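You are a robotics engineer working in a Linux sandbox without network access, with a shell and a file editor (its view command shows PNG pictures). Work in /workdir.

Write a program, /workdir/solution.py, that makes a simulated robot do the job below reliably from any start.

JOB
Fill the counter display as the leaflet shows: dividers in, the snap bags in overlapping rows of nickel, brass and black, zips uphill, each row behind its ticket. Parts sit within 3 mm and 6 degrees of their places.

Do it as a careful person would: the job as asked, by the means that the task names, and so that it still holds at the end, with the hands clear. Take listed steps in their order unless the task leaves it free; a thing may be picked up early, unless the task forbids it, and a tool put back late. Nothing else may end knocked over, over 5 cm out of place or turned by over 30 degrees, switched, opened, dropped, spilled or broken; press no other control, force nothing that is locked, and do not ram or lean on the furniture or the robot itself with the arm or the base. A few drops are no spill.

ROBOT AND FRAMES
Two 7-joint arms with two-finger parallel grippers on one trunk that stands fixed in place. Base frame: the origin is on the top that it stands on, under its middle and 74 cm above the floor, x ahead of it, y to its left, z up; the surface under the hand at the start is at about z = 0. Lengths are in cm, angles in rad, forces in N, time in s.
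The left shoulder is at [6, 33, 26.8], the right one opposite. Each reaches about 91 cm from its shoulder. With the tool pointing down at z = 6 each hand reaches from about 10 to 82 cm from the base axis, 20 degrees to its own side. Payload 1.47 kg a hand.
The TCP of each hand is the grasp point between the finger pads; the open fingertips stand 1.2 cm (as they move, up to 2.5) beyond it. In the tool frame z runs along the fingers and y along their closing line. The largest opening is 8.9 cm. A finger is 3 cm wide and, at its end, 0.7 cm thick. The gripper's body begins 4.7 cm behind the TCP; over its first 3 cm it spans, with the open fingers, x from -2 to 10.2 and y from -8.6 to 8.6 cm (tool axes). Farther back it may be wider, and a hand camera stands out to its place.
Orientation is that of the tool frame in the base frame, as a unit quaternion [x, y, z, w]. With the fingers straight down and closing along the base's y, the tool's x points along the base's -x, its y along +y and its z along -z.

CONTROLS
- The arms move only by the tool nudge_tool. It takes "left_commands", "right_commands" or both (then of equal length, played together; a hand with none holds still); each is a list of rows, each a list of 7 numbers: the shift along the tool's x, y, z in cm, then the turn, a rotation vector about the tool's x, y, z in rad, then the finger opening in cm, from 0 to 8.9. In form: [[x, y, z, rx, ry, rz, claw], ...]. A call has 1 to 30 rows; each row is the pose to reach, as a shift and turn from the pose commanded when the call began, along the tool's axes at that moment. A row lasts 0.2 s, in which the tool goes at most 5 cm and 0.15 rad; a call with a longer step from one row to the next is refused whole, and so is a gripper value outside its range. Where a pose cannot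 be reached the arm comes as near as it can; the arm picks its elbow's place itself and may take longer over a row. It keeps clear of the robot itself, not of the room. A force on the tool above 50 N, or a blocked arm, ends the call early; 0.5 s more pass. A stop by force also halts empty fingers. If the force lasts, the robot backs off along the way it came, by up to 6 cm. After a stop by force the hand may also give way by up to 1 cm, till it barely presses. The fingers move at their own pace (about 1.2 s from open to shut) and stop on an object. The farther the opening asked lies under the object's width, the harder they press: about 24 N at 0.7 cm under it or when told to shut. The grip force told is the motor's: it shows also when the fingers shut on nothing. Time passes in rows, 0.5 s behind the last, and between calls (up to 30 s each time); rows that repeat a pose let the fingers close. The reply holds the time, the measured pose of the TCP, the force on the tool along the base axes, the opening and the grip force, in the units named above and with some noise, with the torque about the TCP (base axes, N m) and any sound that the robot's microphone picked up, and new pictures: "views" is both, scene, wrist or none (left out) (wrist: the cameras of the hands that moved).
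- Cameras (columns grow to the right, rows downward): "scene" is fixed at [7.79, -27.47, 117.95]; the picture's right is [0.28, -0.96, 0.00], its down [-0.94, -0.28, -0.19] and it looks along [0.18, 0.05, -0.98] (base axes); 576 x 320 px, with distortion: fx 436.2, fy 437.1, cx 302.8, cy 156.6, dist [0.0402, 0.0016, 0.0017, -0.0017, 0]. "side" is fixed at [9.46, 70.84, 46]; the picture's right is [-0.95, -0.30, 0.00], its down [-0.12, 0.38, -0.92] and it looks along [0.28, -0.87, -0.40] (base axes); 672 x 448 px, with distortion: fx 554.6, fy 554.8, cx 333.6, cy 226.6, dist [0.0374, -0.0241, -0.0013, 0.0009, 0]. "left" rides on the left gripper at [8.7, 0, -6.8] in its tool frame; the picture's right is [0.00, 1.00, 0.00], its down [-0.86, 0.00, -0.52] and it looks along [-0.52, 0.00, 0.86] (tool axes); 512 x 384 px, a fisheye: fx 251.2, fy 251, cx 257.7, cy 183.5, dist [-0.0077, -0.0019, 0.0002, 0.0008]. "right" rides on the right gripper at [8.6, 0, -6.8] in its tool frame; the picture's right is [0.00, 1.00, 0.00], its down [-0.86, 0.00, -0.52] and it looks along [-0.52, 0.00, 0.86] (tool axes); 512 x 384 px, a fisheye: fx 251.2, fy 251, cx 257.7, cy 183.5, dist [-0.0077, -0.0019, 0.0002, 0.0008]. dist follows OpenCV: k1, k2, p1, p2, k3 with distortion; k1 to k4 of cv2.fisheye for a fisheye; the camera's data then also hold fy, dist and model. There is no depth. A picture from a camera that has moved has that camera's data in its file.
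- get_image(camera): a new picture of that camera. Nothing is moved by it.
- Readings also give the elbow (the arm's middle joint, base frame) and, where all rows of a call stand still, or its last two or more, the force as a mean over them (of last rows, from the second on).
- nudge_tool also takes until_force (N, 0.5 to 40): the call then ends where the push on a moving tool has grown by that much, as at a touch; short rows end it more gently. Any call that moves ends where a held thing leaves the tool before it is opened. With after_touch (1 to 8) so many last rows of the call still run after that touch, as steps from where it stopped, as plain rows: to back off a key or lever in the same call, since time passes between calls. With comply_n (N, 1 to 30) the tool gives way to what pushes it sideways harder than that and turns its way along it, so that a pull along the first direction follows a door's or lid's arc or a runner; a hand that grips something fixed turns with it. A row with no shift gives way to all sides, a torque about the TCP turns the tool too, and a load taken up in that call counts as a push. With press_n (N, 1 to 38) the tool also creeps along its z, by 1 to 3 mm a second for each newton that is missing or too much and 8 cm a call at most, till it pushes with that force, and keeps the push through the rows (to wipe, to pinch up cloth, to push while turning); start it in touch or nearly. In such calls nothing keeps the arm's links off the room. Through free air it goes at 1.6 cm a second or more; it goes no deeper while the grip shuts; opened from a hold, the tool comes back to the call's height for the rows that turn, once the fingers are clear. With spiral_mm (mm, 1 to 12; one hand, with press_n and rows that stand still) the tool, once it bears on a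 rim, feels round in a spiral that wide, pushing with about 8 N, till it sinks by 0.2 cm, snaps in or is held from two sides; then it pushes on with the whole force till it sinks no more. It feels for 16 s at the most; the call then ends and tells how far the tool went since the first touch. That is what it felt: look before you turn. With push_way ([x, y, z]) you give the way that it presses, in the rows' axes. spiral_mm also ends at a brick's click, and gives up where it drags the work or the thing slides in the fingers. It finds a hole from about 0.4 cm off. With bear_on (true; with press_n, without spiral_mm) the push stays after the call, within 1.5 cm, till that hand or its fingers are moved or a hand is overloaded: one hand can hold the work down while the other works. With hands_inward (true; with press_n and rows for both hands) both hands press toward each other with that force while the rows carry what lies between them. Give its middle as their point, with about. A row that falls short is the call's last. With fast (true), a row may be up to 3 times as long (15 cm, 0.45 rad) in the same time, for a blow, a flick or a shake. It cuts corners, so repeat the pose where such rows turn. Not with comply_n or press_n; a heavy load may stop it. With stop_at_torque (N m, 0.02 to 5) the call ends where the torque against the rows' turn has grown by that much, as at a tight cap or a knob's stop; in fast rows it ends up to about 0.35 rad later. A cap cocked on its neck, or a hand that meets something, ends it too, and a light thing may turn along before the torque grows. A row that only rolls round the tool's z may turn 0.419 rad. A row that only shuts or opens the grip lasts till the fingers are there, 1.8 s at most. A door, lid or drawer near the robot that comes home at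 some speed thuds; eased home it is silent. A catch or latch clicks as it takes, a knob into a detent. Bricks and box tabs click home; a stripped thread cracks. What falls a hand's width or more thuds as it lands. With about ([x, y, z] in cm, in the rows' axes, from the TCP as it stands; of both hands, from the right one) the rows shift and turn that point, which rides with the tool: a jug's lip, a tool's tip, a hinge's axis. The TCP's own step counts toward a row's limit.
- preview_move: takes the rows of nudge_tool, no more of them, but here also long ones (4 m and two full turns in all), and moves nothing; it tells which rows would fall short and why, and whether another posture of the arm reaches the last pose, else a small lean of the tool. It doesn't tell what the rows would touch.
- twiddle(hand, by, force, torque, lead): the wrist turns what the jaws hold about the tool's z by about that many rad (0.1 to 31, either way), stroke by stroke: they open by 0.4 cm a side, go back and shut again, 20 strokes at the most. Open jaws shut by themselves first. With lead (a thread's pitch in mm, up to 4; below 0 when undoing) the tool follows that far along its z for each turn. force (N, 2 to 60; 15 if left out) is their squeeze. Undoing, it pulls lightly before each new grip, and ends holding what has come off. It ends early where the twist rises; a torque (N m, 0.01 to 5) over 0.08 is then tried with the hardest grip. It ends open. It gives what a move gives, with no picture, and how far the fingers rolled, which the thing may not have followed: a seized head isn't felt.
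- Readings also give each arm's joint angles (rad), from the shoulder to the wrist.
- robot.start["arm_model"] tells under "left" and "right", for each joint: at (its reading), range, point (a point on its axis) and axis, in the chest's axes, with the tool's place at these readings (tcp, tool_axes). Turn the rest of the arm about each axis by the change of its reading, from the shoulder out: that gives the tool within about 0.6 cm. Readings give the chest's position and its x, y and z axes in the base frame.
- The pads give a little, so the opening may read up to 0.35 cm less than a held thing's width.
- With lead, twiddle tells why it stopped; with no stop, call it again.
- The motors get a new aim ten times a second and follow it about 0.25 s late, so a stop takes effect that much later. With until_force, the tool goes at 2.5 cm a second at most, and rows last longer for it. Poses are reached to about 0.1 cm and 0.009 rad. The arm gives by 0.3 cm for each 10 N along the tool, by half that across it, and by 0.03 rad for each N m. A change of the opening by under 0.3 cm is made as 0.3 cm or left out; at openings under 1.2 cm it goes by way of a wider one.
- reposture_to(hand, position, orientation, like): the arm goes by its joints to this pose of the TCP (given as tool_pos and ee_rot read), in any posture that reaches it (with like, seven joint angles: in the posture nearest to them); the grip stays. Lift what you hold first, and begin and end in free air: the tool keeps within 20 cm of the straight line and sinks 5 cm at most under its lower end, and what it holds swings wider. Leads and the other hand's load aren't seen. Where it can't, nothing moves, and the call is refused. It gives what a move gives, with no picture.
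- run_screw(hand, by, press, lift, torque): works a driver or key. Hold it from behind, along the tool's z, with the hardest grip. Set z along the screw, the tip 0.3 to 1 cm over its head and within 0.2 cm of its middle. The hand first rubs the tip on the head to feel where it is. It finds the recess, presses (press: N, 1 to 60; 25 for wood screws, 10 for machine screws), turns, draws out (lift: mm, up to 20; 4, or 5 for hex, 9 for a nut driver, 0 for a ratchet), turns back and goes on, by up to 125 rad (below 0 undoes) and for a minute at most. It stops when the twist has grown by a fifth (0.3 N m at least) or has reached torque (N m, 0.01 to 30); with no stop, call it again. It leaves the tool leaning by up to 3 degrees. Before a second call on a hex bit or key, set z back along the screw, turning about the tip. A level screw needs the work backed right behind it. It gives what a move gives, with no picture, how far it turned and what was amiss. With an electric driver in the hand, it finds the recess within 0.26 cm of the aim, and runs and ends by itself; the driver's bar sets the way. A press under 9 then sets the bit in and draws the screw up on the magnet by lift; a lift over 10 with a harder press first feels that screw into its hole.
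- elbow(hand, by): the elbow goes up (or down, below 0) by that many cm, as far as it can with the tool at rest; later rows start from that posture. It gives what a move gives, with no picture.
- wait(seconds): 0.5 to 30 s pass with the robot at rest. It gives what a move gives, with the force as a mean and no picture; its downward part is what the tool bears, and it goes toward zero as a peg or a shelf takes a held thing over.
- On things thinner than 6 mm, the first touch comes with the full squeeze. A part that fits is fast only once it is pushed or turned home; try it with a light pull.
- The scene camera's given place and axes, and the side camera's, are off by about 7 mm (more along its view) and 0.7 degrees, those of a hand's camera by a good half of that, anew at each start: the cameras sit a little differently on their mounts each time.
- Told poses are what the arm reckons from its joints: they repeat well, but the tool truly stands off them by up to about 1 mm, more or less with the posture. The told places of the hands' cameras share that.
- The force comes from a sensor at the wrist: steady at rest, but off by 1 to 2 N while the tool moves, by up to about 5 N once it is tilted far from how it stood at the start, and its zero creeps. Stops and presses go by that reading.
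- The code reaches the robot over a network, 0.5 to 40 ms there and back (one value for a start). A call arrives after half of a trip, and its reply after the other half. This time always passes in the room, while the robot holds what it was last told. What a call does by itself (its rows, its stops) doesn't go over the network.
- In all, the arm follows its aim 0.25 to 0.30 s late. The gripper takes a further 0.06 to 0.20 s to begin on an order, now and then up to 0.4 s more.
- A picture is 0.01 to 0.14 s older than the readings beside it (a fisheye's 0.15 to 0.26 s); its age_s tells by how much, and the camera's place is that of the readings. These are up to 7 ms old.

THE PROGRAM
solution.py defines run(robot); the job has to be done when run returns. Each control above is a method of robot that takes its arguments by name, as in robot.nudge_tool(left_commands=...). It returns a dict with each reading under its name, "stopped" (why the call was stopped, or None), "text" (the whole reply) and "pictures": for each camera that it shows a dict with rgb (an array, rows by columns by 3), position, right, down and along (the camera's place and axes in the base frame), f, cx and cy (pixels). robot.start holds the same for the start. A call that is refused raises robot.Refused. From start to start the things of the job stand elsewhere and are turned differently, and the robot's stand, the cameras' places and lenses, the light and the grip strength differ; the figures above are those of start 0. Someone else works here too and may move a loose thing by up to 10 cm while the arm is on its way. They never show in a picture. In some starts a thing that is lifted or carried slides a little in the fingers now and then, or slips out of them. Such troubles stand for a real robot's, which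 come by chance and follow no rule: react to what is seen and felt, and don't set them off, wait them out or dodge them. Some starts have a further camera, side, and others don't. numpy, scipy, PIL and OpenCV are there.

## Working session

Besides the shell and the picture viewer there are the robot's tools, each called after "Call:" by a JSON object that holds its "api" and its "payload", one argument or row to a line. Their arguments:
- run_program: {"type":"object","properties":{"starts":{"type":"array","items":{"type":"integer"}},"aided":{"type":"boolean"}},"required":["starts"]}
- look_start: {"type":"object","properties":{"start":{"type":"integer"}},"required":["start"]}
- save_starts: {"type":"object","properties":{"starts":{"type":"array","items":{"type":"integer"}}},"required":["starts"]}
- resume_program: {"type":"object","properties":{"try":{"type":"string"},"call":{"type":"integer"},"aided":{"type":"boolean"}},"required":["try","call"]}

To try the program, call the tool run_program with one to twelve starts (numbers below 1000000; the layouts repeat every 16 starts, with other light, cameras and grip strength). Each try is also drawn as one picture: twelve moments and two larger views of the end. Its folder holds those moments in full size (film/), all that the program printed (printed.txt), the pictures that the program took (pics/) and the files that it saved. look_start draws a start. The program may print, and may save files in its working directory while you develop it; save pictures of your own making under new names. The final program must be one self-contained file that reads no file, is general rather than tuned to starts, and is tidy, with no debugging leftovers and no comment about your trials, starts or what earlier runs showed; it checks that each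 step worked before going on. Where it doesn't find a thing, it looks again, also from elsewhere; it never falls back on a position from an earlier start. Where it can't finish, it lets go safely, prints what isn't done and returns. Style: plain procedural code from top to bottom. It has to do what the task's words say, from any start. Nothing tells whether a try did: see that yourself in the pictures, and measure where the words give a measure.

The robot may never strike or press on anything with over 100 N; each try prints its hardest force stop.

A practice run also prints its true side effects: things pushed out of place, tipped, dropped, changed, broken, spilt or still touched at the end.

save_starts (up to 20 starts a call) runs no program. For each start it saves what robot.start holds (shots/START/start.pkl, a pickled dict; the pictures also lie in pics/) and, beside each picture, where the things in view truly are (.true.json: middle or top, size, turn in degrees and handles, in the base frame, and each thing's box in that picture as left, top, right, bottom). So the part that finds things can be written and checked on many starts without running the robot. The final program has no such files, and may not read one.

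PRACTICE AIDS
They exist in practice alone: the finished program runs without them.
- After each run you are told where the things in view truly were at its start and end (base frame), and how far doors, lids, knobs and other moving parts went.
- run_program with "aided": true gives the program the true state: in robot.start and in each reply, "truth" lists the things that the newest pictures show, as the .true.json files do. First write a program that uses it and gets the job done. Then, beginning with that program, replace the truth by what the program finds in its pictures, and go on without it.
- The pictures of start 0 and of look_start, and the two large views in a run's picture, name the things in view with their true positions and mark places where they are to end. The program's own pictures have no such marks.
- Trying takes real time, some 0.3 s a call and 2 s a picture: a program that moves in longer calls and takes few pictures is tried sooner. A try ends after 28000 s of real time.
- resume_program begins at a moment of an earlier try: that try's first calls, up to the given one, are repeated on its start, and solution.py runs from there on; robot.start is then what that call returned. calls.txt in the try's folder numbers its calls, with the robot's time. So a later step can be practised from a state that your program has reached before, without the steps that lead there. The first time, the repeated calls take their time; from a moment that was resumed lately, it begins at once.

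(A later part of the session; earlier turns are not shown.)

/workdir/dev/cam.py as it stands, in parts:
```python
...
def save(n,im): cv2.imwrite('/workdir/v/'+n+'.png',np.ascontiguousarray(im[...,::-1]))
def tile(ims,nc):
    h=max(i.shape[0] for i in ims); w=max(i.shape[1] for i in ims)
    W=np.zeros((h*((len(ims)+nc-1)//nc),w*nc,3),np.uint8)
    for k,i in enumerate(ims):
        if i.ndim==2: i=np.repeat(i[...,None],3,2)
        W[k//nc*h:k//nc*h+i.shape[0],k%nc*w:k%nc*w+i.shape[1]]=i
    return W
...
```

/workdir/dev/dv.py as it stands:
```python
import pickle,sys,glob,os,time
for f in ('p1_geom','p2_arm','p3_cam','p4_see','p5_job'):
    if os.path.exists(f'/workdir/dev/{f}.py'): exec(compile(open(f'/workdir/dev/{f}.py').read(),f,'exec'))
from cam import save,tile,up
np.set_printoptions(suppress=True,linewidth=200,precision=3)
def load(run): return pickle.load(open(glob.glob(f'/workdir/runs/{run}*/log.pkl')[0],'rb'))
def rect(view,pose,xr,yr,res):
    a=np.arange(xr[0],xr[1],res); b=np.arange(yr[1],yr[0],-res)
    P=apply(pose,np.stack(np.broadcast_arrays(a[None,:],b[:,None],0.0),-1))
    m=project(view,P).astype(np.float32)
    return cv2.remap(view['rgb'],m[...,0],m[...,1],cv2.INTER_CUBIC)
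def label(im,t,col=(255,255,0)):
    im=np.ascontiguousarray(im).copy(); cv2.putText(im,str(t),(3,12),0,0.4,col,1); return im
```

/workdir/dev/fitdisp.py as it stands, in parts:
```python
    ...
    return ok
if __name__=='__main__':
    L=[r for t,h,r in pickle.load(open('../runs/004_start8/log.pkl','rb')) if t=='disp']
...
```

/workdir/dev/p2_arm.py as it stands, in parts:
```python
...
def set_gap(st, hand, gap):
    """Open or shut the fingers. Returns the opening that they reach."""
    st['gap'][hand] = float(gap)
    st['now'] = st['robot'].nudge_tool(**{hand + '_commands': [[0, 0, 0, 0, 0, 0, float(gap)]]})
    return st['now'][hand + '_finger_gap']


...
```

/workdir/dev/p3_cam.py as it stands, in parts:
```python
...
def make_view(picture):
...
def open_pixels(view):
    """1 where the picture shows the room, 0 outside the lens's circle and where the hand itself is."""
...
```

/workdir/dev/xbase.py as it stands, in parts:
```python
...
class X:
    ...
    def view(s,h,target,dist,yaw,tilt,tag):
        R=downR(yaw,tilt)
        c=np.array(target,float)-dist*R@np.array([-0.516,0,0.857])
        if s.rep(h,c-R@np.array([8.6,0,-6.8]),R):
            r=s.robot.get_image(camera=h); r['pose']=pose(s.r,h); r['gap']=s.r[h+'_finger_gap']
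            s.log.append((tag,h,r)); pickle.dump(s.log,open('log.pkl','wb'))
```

View /workdir/v/h.png

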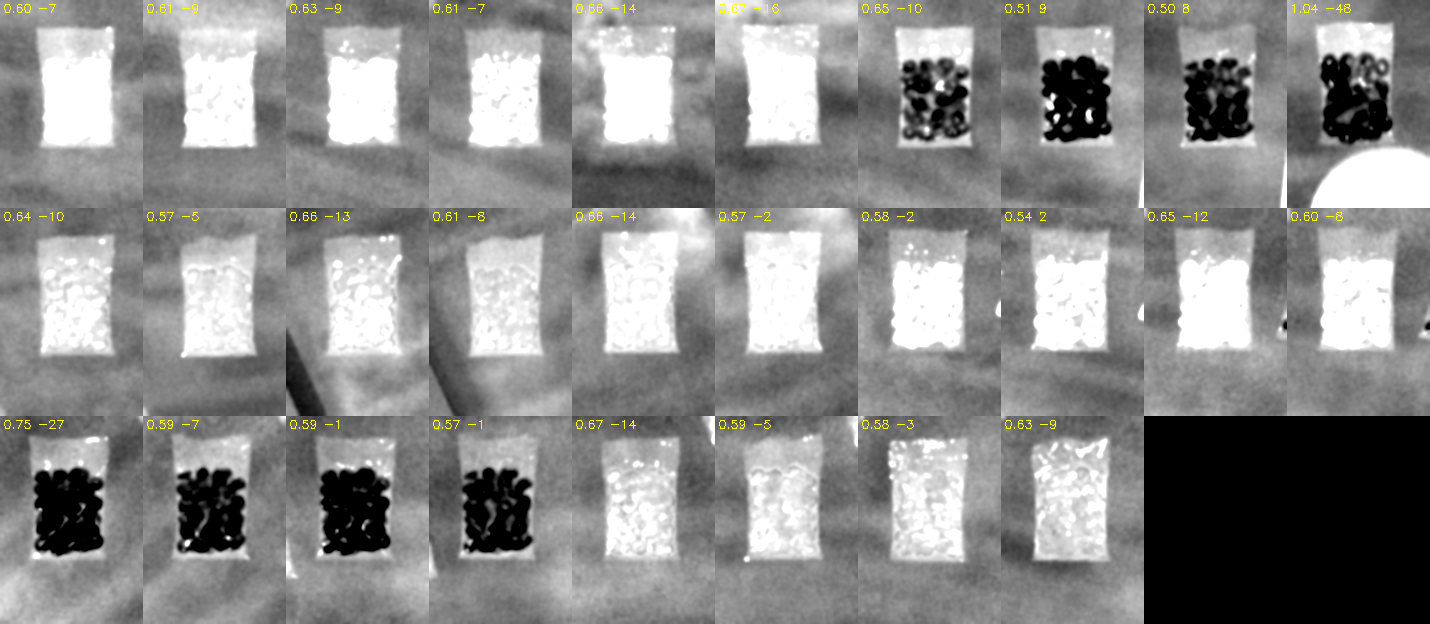

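```bash
cd /workdir/dev; python3 - <<'EOF'
from dv import *
ims=[]
for run in ('007_start24','007_start19'):
    L=load(run)
    for e in L:
        if e['tag'] in('survey',):
            v=e['view']; m=open_pixels(v)
            im=v['rgb'].copy(); c,_=cv2.findContours(m.astype(np.uint8),cv2.RETR_LIST,cv2.CHAIN_APPROX_NONE); cv2.drawContours(im,c,-1,(255,0,0),1)
            ims.append(im)
save('s',tile(ims,3))
ims=[]
for s in range(16):
    S=pickle.load(open(f'../shots/{s}/start.pkl','rb')); ims.append(cv2.resize(S['pictures']['scene']['rgb'],None,fx=0.75,fy=0.75,interpolation=cv2.INTER_AREA))
save('sc',tile(ims,4))
EOF
```

```text
(no output)
```

View /workdir/v/s.png

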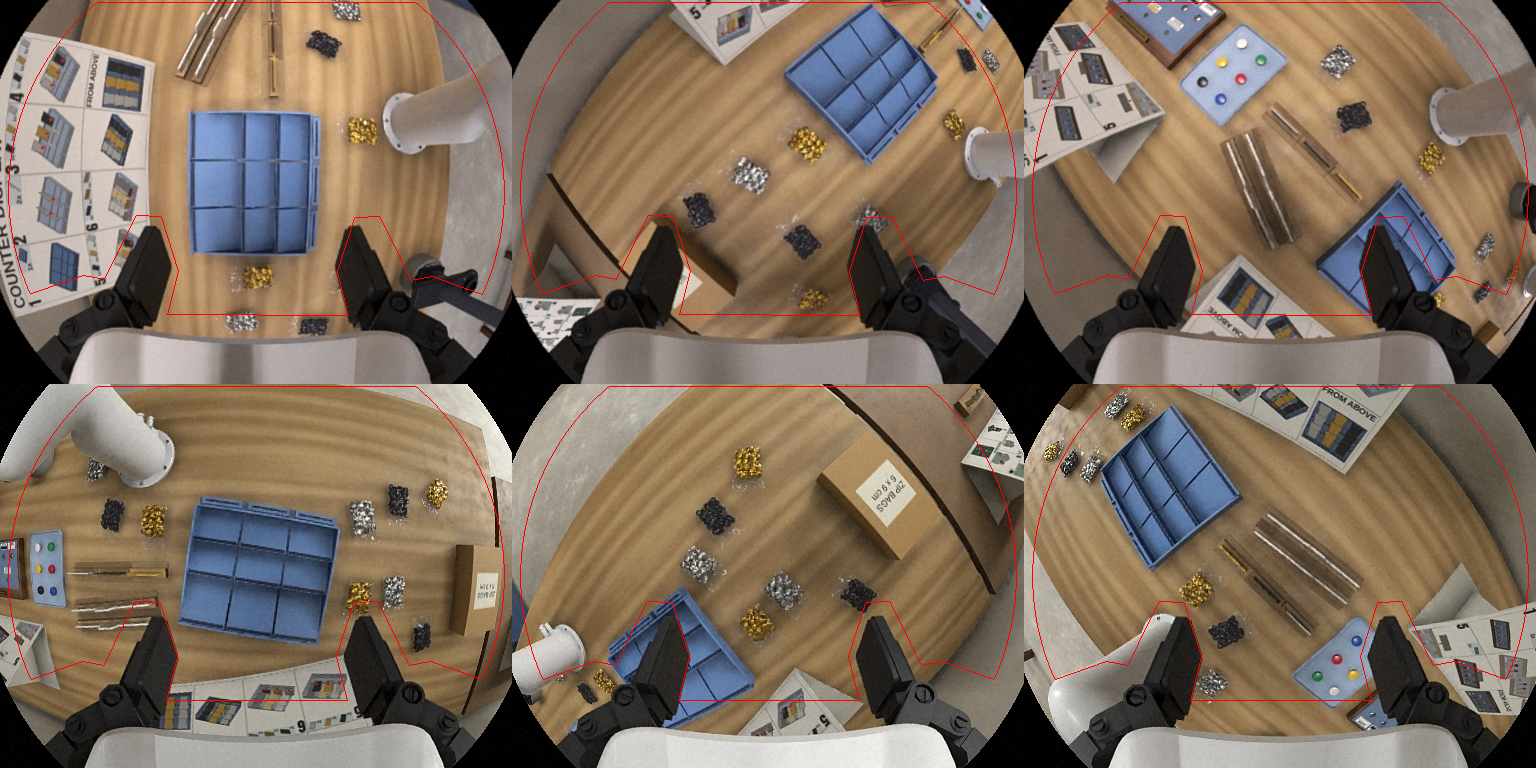

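View /workdir/v/sc.png

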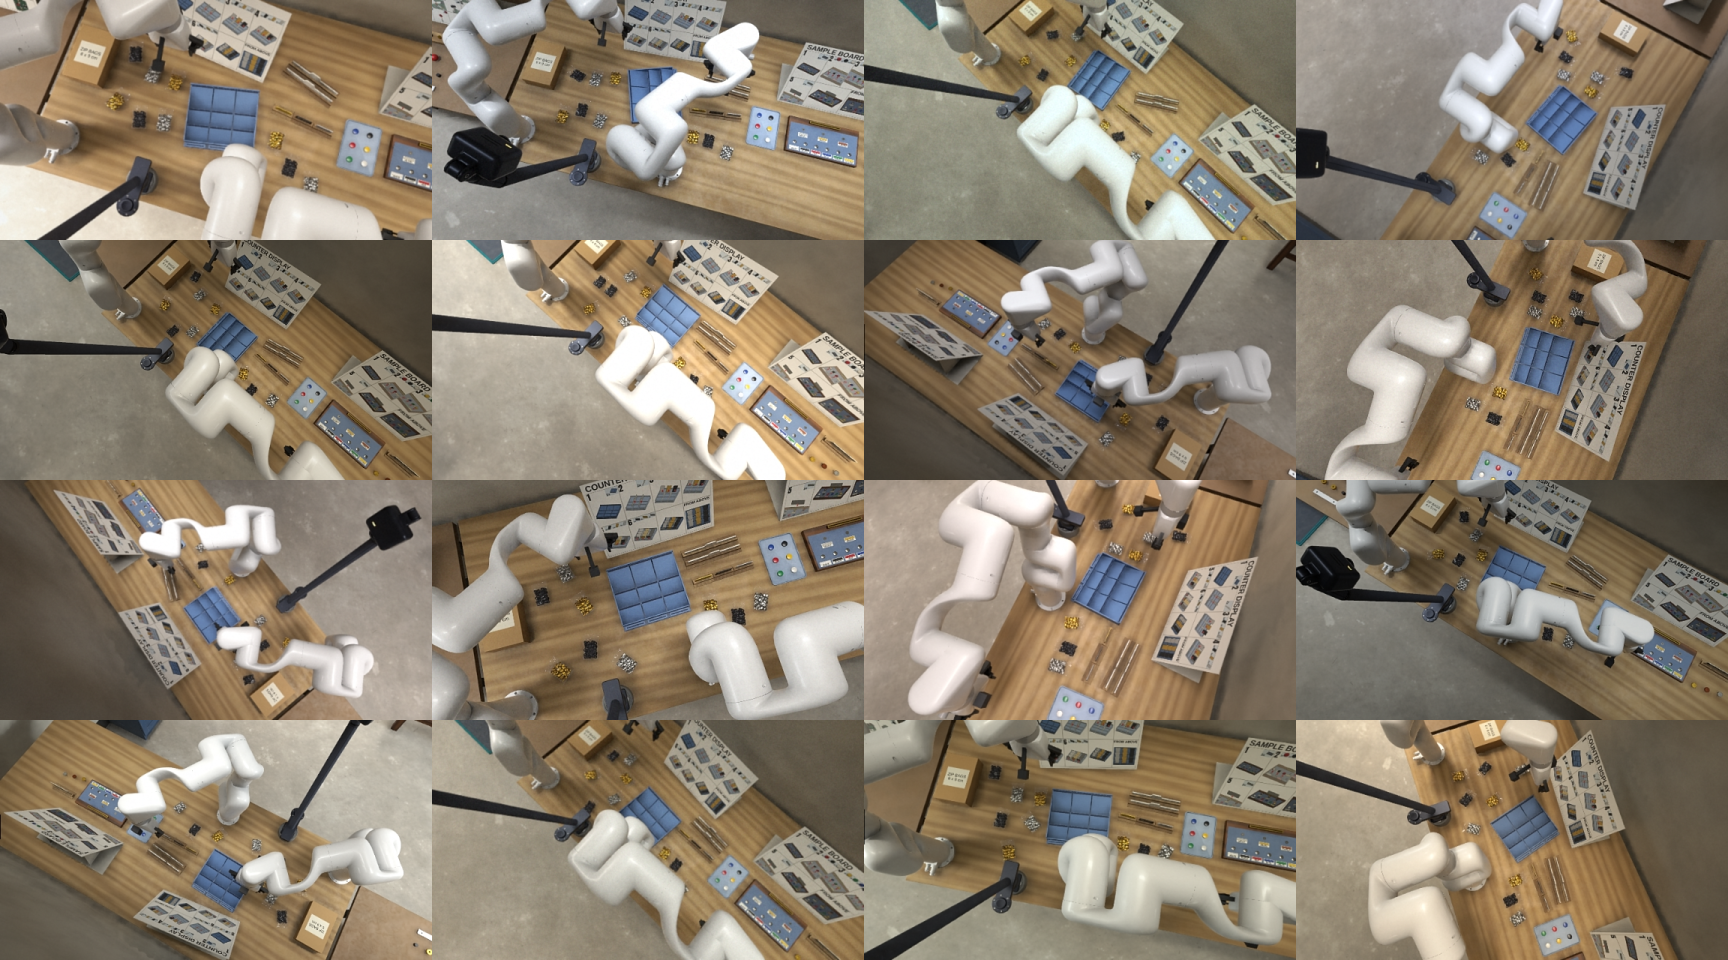

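```bash
cd /workdir/dev; python3 - <<'EOF'
from dv import *
L=load('004_start8'); print([(t,h) for t,h,r in L if t!='disp'])
ims=[r['pictures'][h]['rgb'] for t,h,r in L if t!='disp']
save('d1',tile(ims[:6],3)); save('d2',tile(ims[6:],3))
EOF
```

```text
[('div', 'right'), ('div', 'right'), ('div', 'right'), ('div', 'right'), ('div', 'right'), ('div', 'right'), ('tick', 'right'), ('tick', 'right'), ('tick', 'right'), ('tick', 'right'), ('tick', 'right')]
```

View /workdir/v/d1.png

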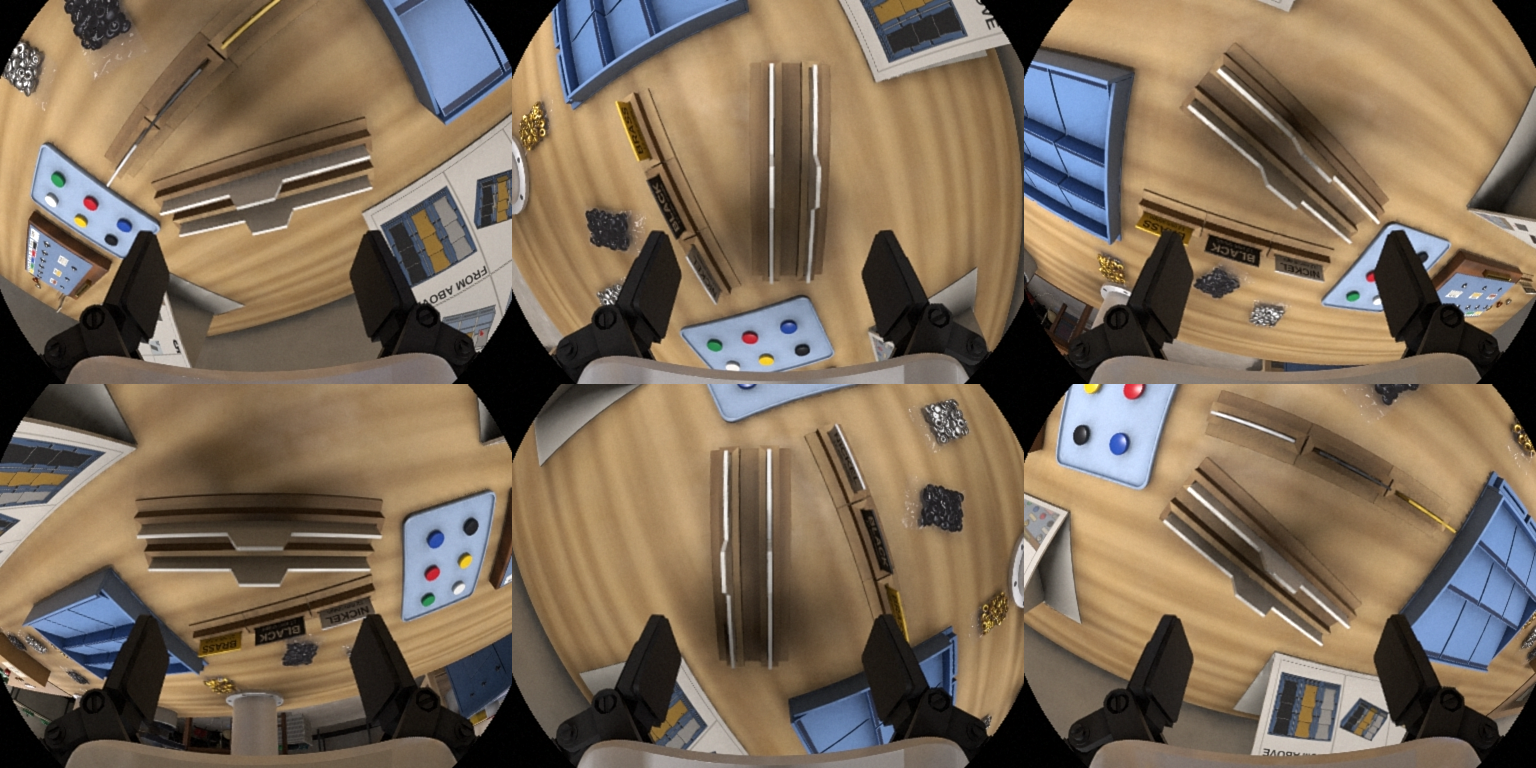

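View /workdir/v/d2.png

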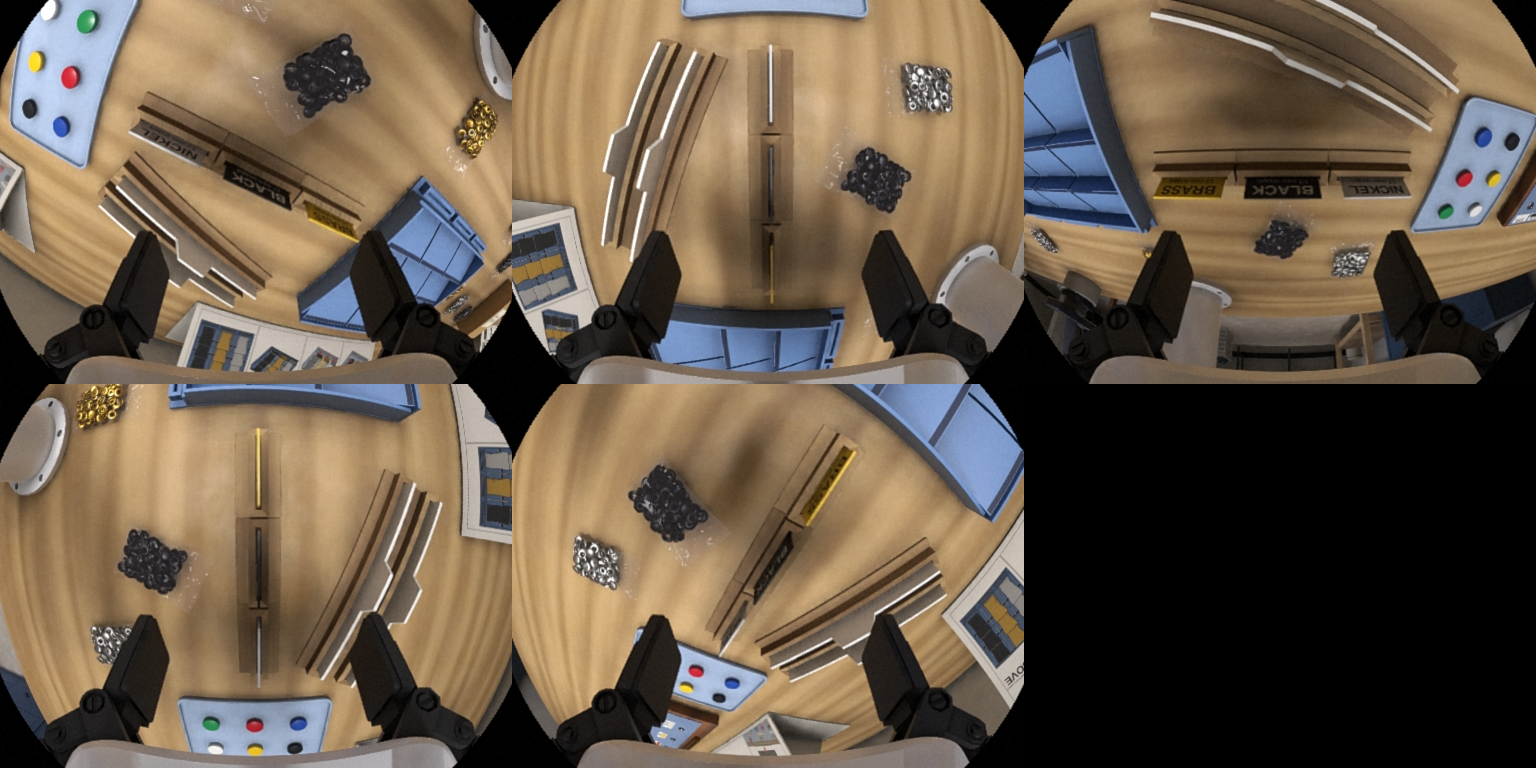

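```bash
cd /workdir/dev; cat > t4.py <<'EOF'
from dv import *
def old(run):
    out=[]
    for t,h,r in load(run):
        v=make_view(r['pictures'][h]); v.update(hand=h,gap=r.get(h+'_finger_gap',8.88),tool=r['pose']); out.append((t,v))
    return out
def lay(view):
    rgb = cv2.GaussianBlur(view['rgb'].astype(np.float32), (0, 0), 0.6)
    tint = np.log((rgb[..., 2] + 6) / (rgb[..., 0] + 6))
    lit = (open_pixels(view) > 0) & (rgb.sum(2) > 120) & (rgb.max(2) < 250)
    counts, bins = np.histogram(tint[lit], 65, (-1.0, -0.35))
    peak = bins[np.argmax(ndimage.gaussian_filter1d(counts.astype(float), 3))]
    wood = np.median(rgb[lit & (np.abs(tint - peak) < 0.06)], axis=0)
    return rgb,tint-peak,wood,peak
if __name__=='__main__':
    V=[e['view'] for r in('007_start24','007_start19') for e in load(r) if e['tag']=='survey']
    V=[V[0],V[2],V[3]]+[v for t,v in old('004_start8') if t!='disp'][7:9]
    V+=[make_view(pickle.load(open(f'../shots/{s}/start.pkl','rb'))['pictures']['scene']) for s in (5,)]
    ims=[]
    for v in V:
        rgb,u,wood,peak=lay(v); print(wood,peak)
        ims.append(cv2.applyColorMap(np.clip((u+0.8)/2.4*255,0,255).astype(np.uint8),cv2.COLORMAP_NIPY_SPECTRAL if hasattr(cv2,'COLORMAP_NIPY_SPECTRAL') else cv2.COLORMAP_JET)[...,::-1])
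    bar=np.repeat(cv2.applyColorMap(np.linspace(0,255,480).astype(np.uint8)[None],cv2.COLORMAP_JET)[...,::-1],20,0).copy()
    for k in range(12): cv2.putText(bar,'%.1f'%(-0.8+0.2*k),(k*40,14),0,0.35,(0,0,0),1)
    ims[-1]=np.vstack([ims[-1][:,:480],bar])
    save('u',tile(ims,3))
    for s in range(16):
        S=pickle.load(open(f'../shots/{s}/start.pkl','rb'))
        print(s,[(n,lay(make_view(p))[2].round().tolist(),round(float(lay(make_view(p))[3]),2)) for n,p in S['pictures'].items()])
EOF
python3 t4.py
```

```text
[178.006 140.204  99.923] -0.55
[159.817 125.657  89.288] -0.55
[142.623 115.848  79.674] -0.54
[168.356 136.888  96.271] -0.52
[138.086 110.872  78.474] -0.53
[192.952 154.945 103.642] -0.59
0 [('scene', [157.0, 124.0, 83.0], -0.6), ('right', [165.0, 125.0, 81.0], -0.67), ('left', [159.0, 126.0, 84.0], -0.6), ('side', [118.0, 93.0, 62.0], -0.6)]
1 [('scene', [158.0, 134.0, 100.0], -0.44), ('right', [180.0, 152.0, 112.0], -0.45), ('left', [142.0, 119.0, 87.0], -0.46), ('side', [168.0, 142.0, 104.0], -0.46)]
2 [('scene', [158.0, 134.0, 88.0], -0.55), ('right', [203.0, 160.0, 101.0], -0.66), ('left', [142.0, 114.0, 73.0], -0.63), ('side', [205.0, 157.0, 99.0], -0.69)]
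3 [('scene', [141.0, 118.0, 88.0], -0.45), ('right', [140.0, 113.0, 77.0], -0.57), ('left', [160.0, 131.0, 93.0], -0.52), ('side', [138.0, 115.0, 76.0], -0.57)]
4 [('scene', [130.0, 102.0, 65.0], -0.64), ('right', [155.0, 120.0, 75.0], -0.68), ('left', [158.0, 127.0, 82.0], -0.64), ('side', [157.0, 126.0, 82.0], -0.6)]
5 [('scene', [193.0, 155.0, 104.0], -0.59), ('right', [199.0, 157.0, 103.0], -0.62), ('left', [163.0, 130.0, 86.0], -0.6), ('side', [175.0, 140.0, 93.0], -0.59)]
6 [('scene', [122.0, 98.0, 69.0], -0.53), ('right', [164.0, 135.0, 96.0], -0.51), ('left', [120.0, 94.0, 63.0], -0.6), ('side', [142.0, 112.0, 76.0], -0.59)]
7 [('scene', [140.0, 110.0, 76.0], -0.58), ('right', [157.0, 121.0, 79.0], -0.63), ('left', [137.0, 105.0, 70.0], -0.63), ('side', [167.0, 124.0, 79.0], -0.7)]
8 [('scene', [152.0, 122.0, 86.0], -0.54), ('right', [157.0, 128.0, 90.0], -0.52), ('left', [141.0, 114.0, 80.0], -0.54), ('side', [157.0, 126.0, 86.0], -0.56)]
9 [('scene', [140.0, 112.0, 78.0], -0.54), ('right', [158.0, 127.0, 86.0], -0.57), ('left', [151.0, 115.0, 76.0], -0.64), ('side', [157.0, 124.0, 81.0], -0.62)]
10 [('scene', [169.0, 132.0, 92.0], -0.57), ('right', [161.0, 141.0, 104.0], -0.41), ('left', [148.0, 119.0, 83.0], -0.54), ('side', [155.0, 121.0, 82.0], -0.61)]
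11 [('scene', [120.0, 100.0, 71.0], -0.48), ('right', [160.0, 132.0, 91.0], -0.53), ('left', [180.0, 149.0, 106.0], -0.5), ('side', [140.0, 114.0, 77.0], -0.56)]
12 [('scene', [145.0, 118.0, 81.0], -0.55), ('right', [175.0, 145.0, 99.0], -0.53), ('left', [151.0, 124.0, 85.0], -0.54), ('side', [147.0, 121.0, 84.0], -0.53)]
13 [('scene', [137.0, 110.0, 73.0], -0.59), ('right', [156.0, 119.0, 76.0], -0.67), ('left', [108.0, 88.0, 57.0], -0.59), ('side', [140.0, 112.0, 72.0], -0.62)]
14 [('scene', [131.0, 105.0, 67.0], -0.63), ('right', [157.0, 120.0, 76.0], -0.68), ('left', [134.0, 108.0, 69.0], -0.62), ('side', [154.0, 126.0, 83.0], -0.57)]
15 [('scene', [149.0, 113.0, 71.0], -0.7), ('right', [160.0, 122.0, 75.0], -0.7), ('left', [127.0, 95.0, 57.0], -0.74), ('side', [150.0, 114.0, 69.0], -0.73)]
```

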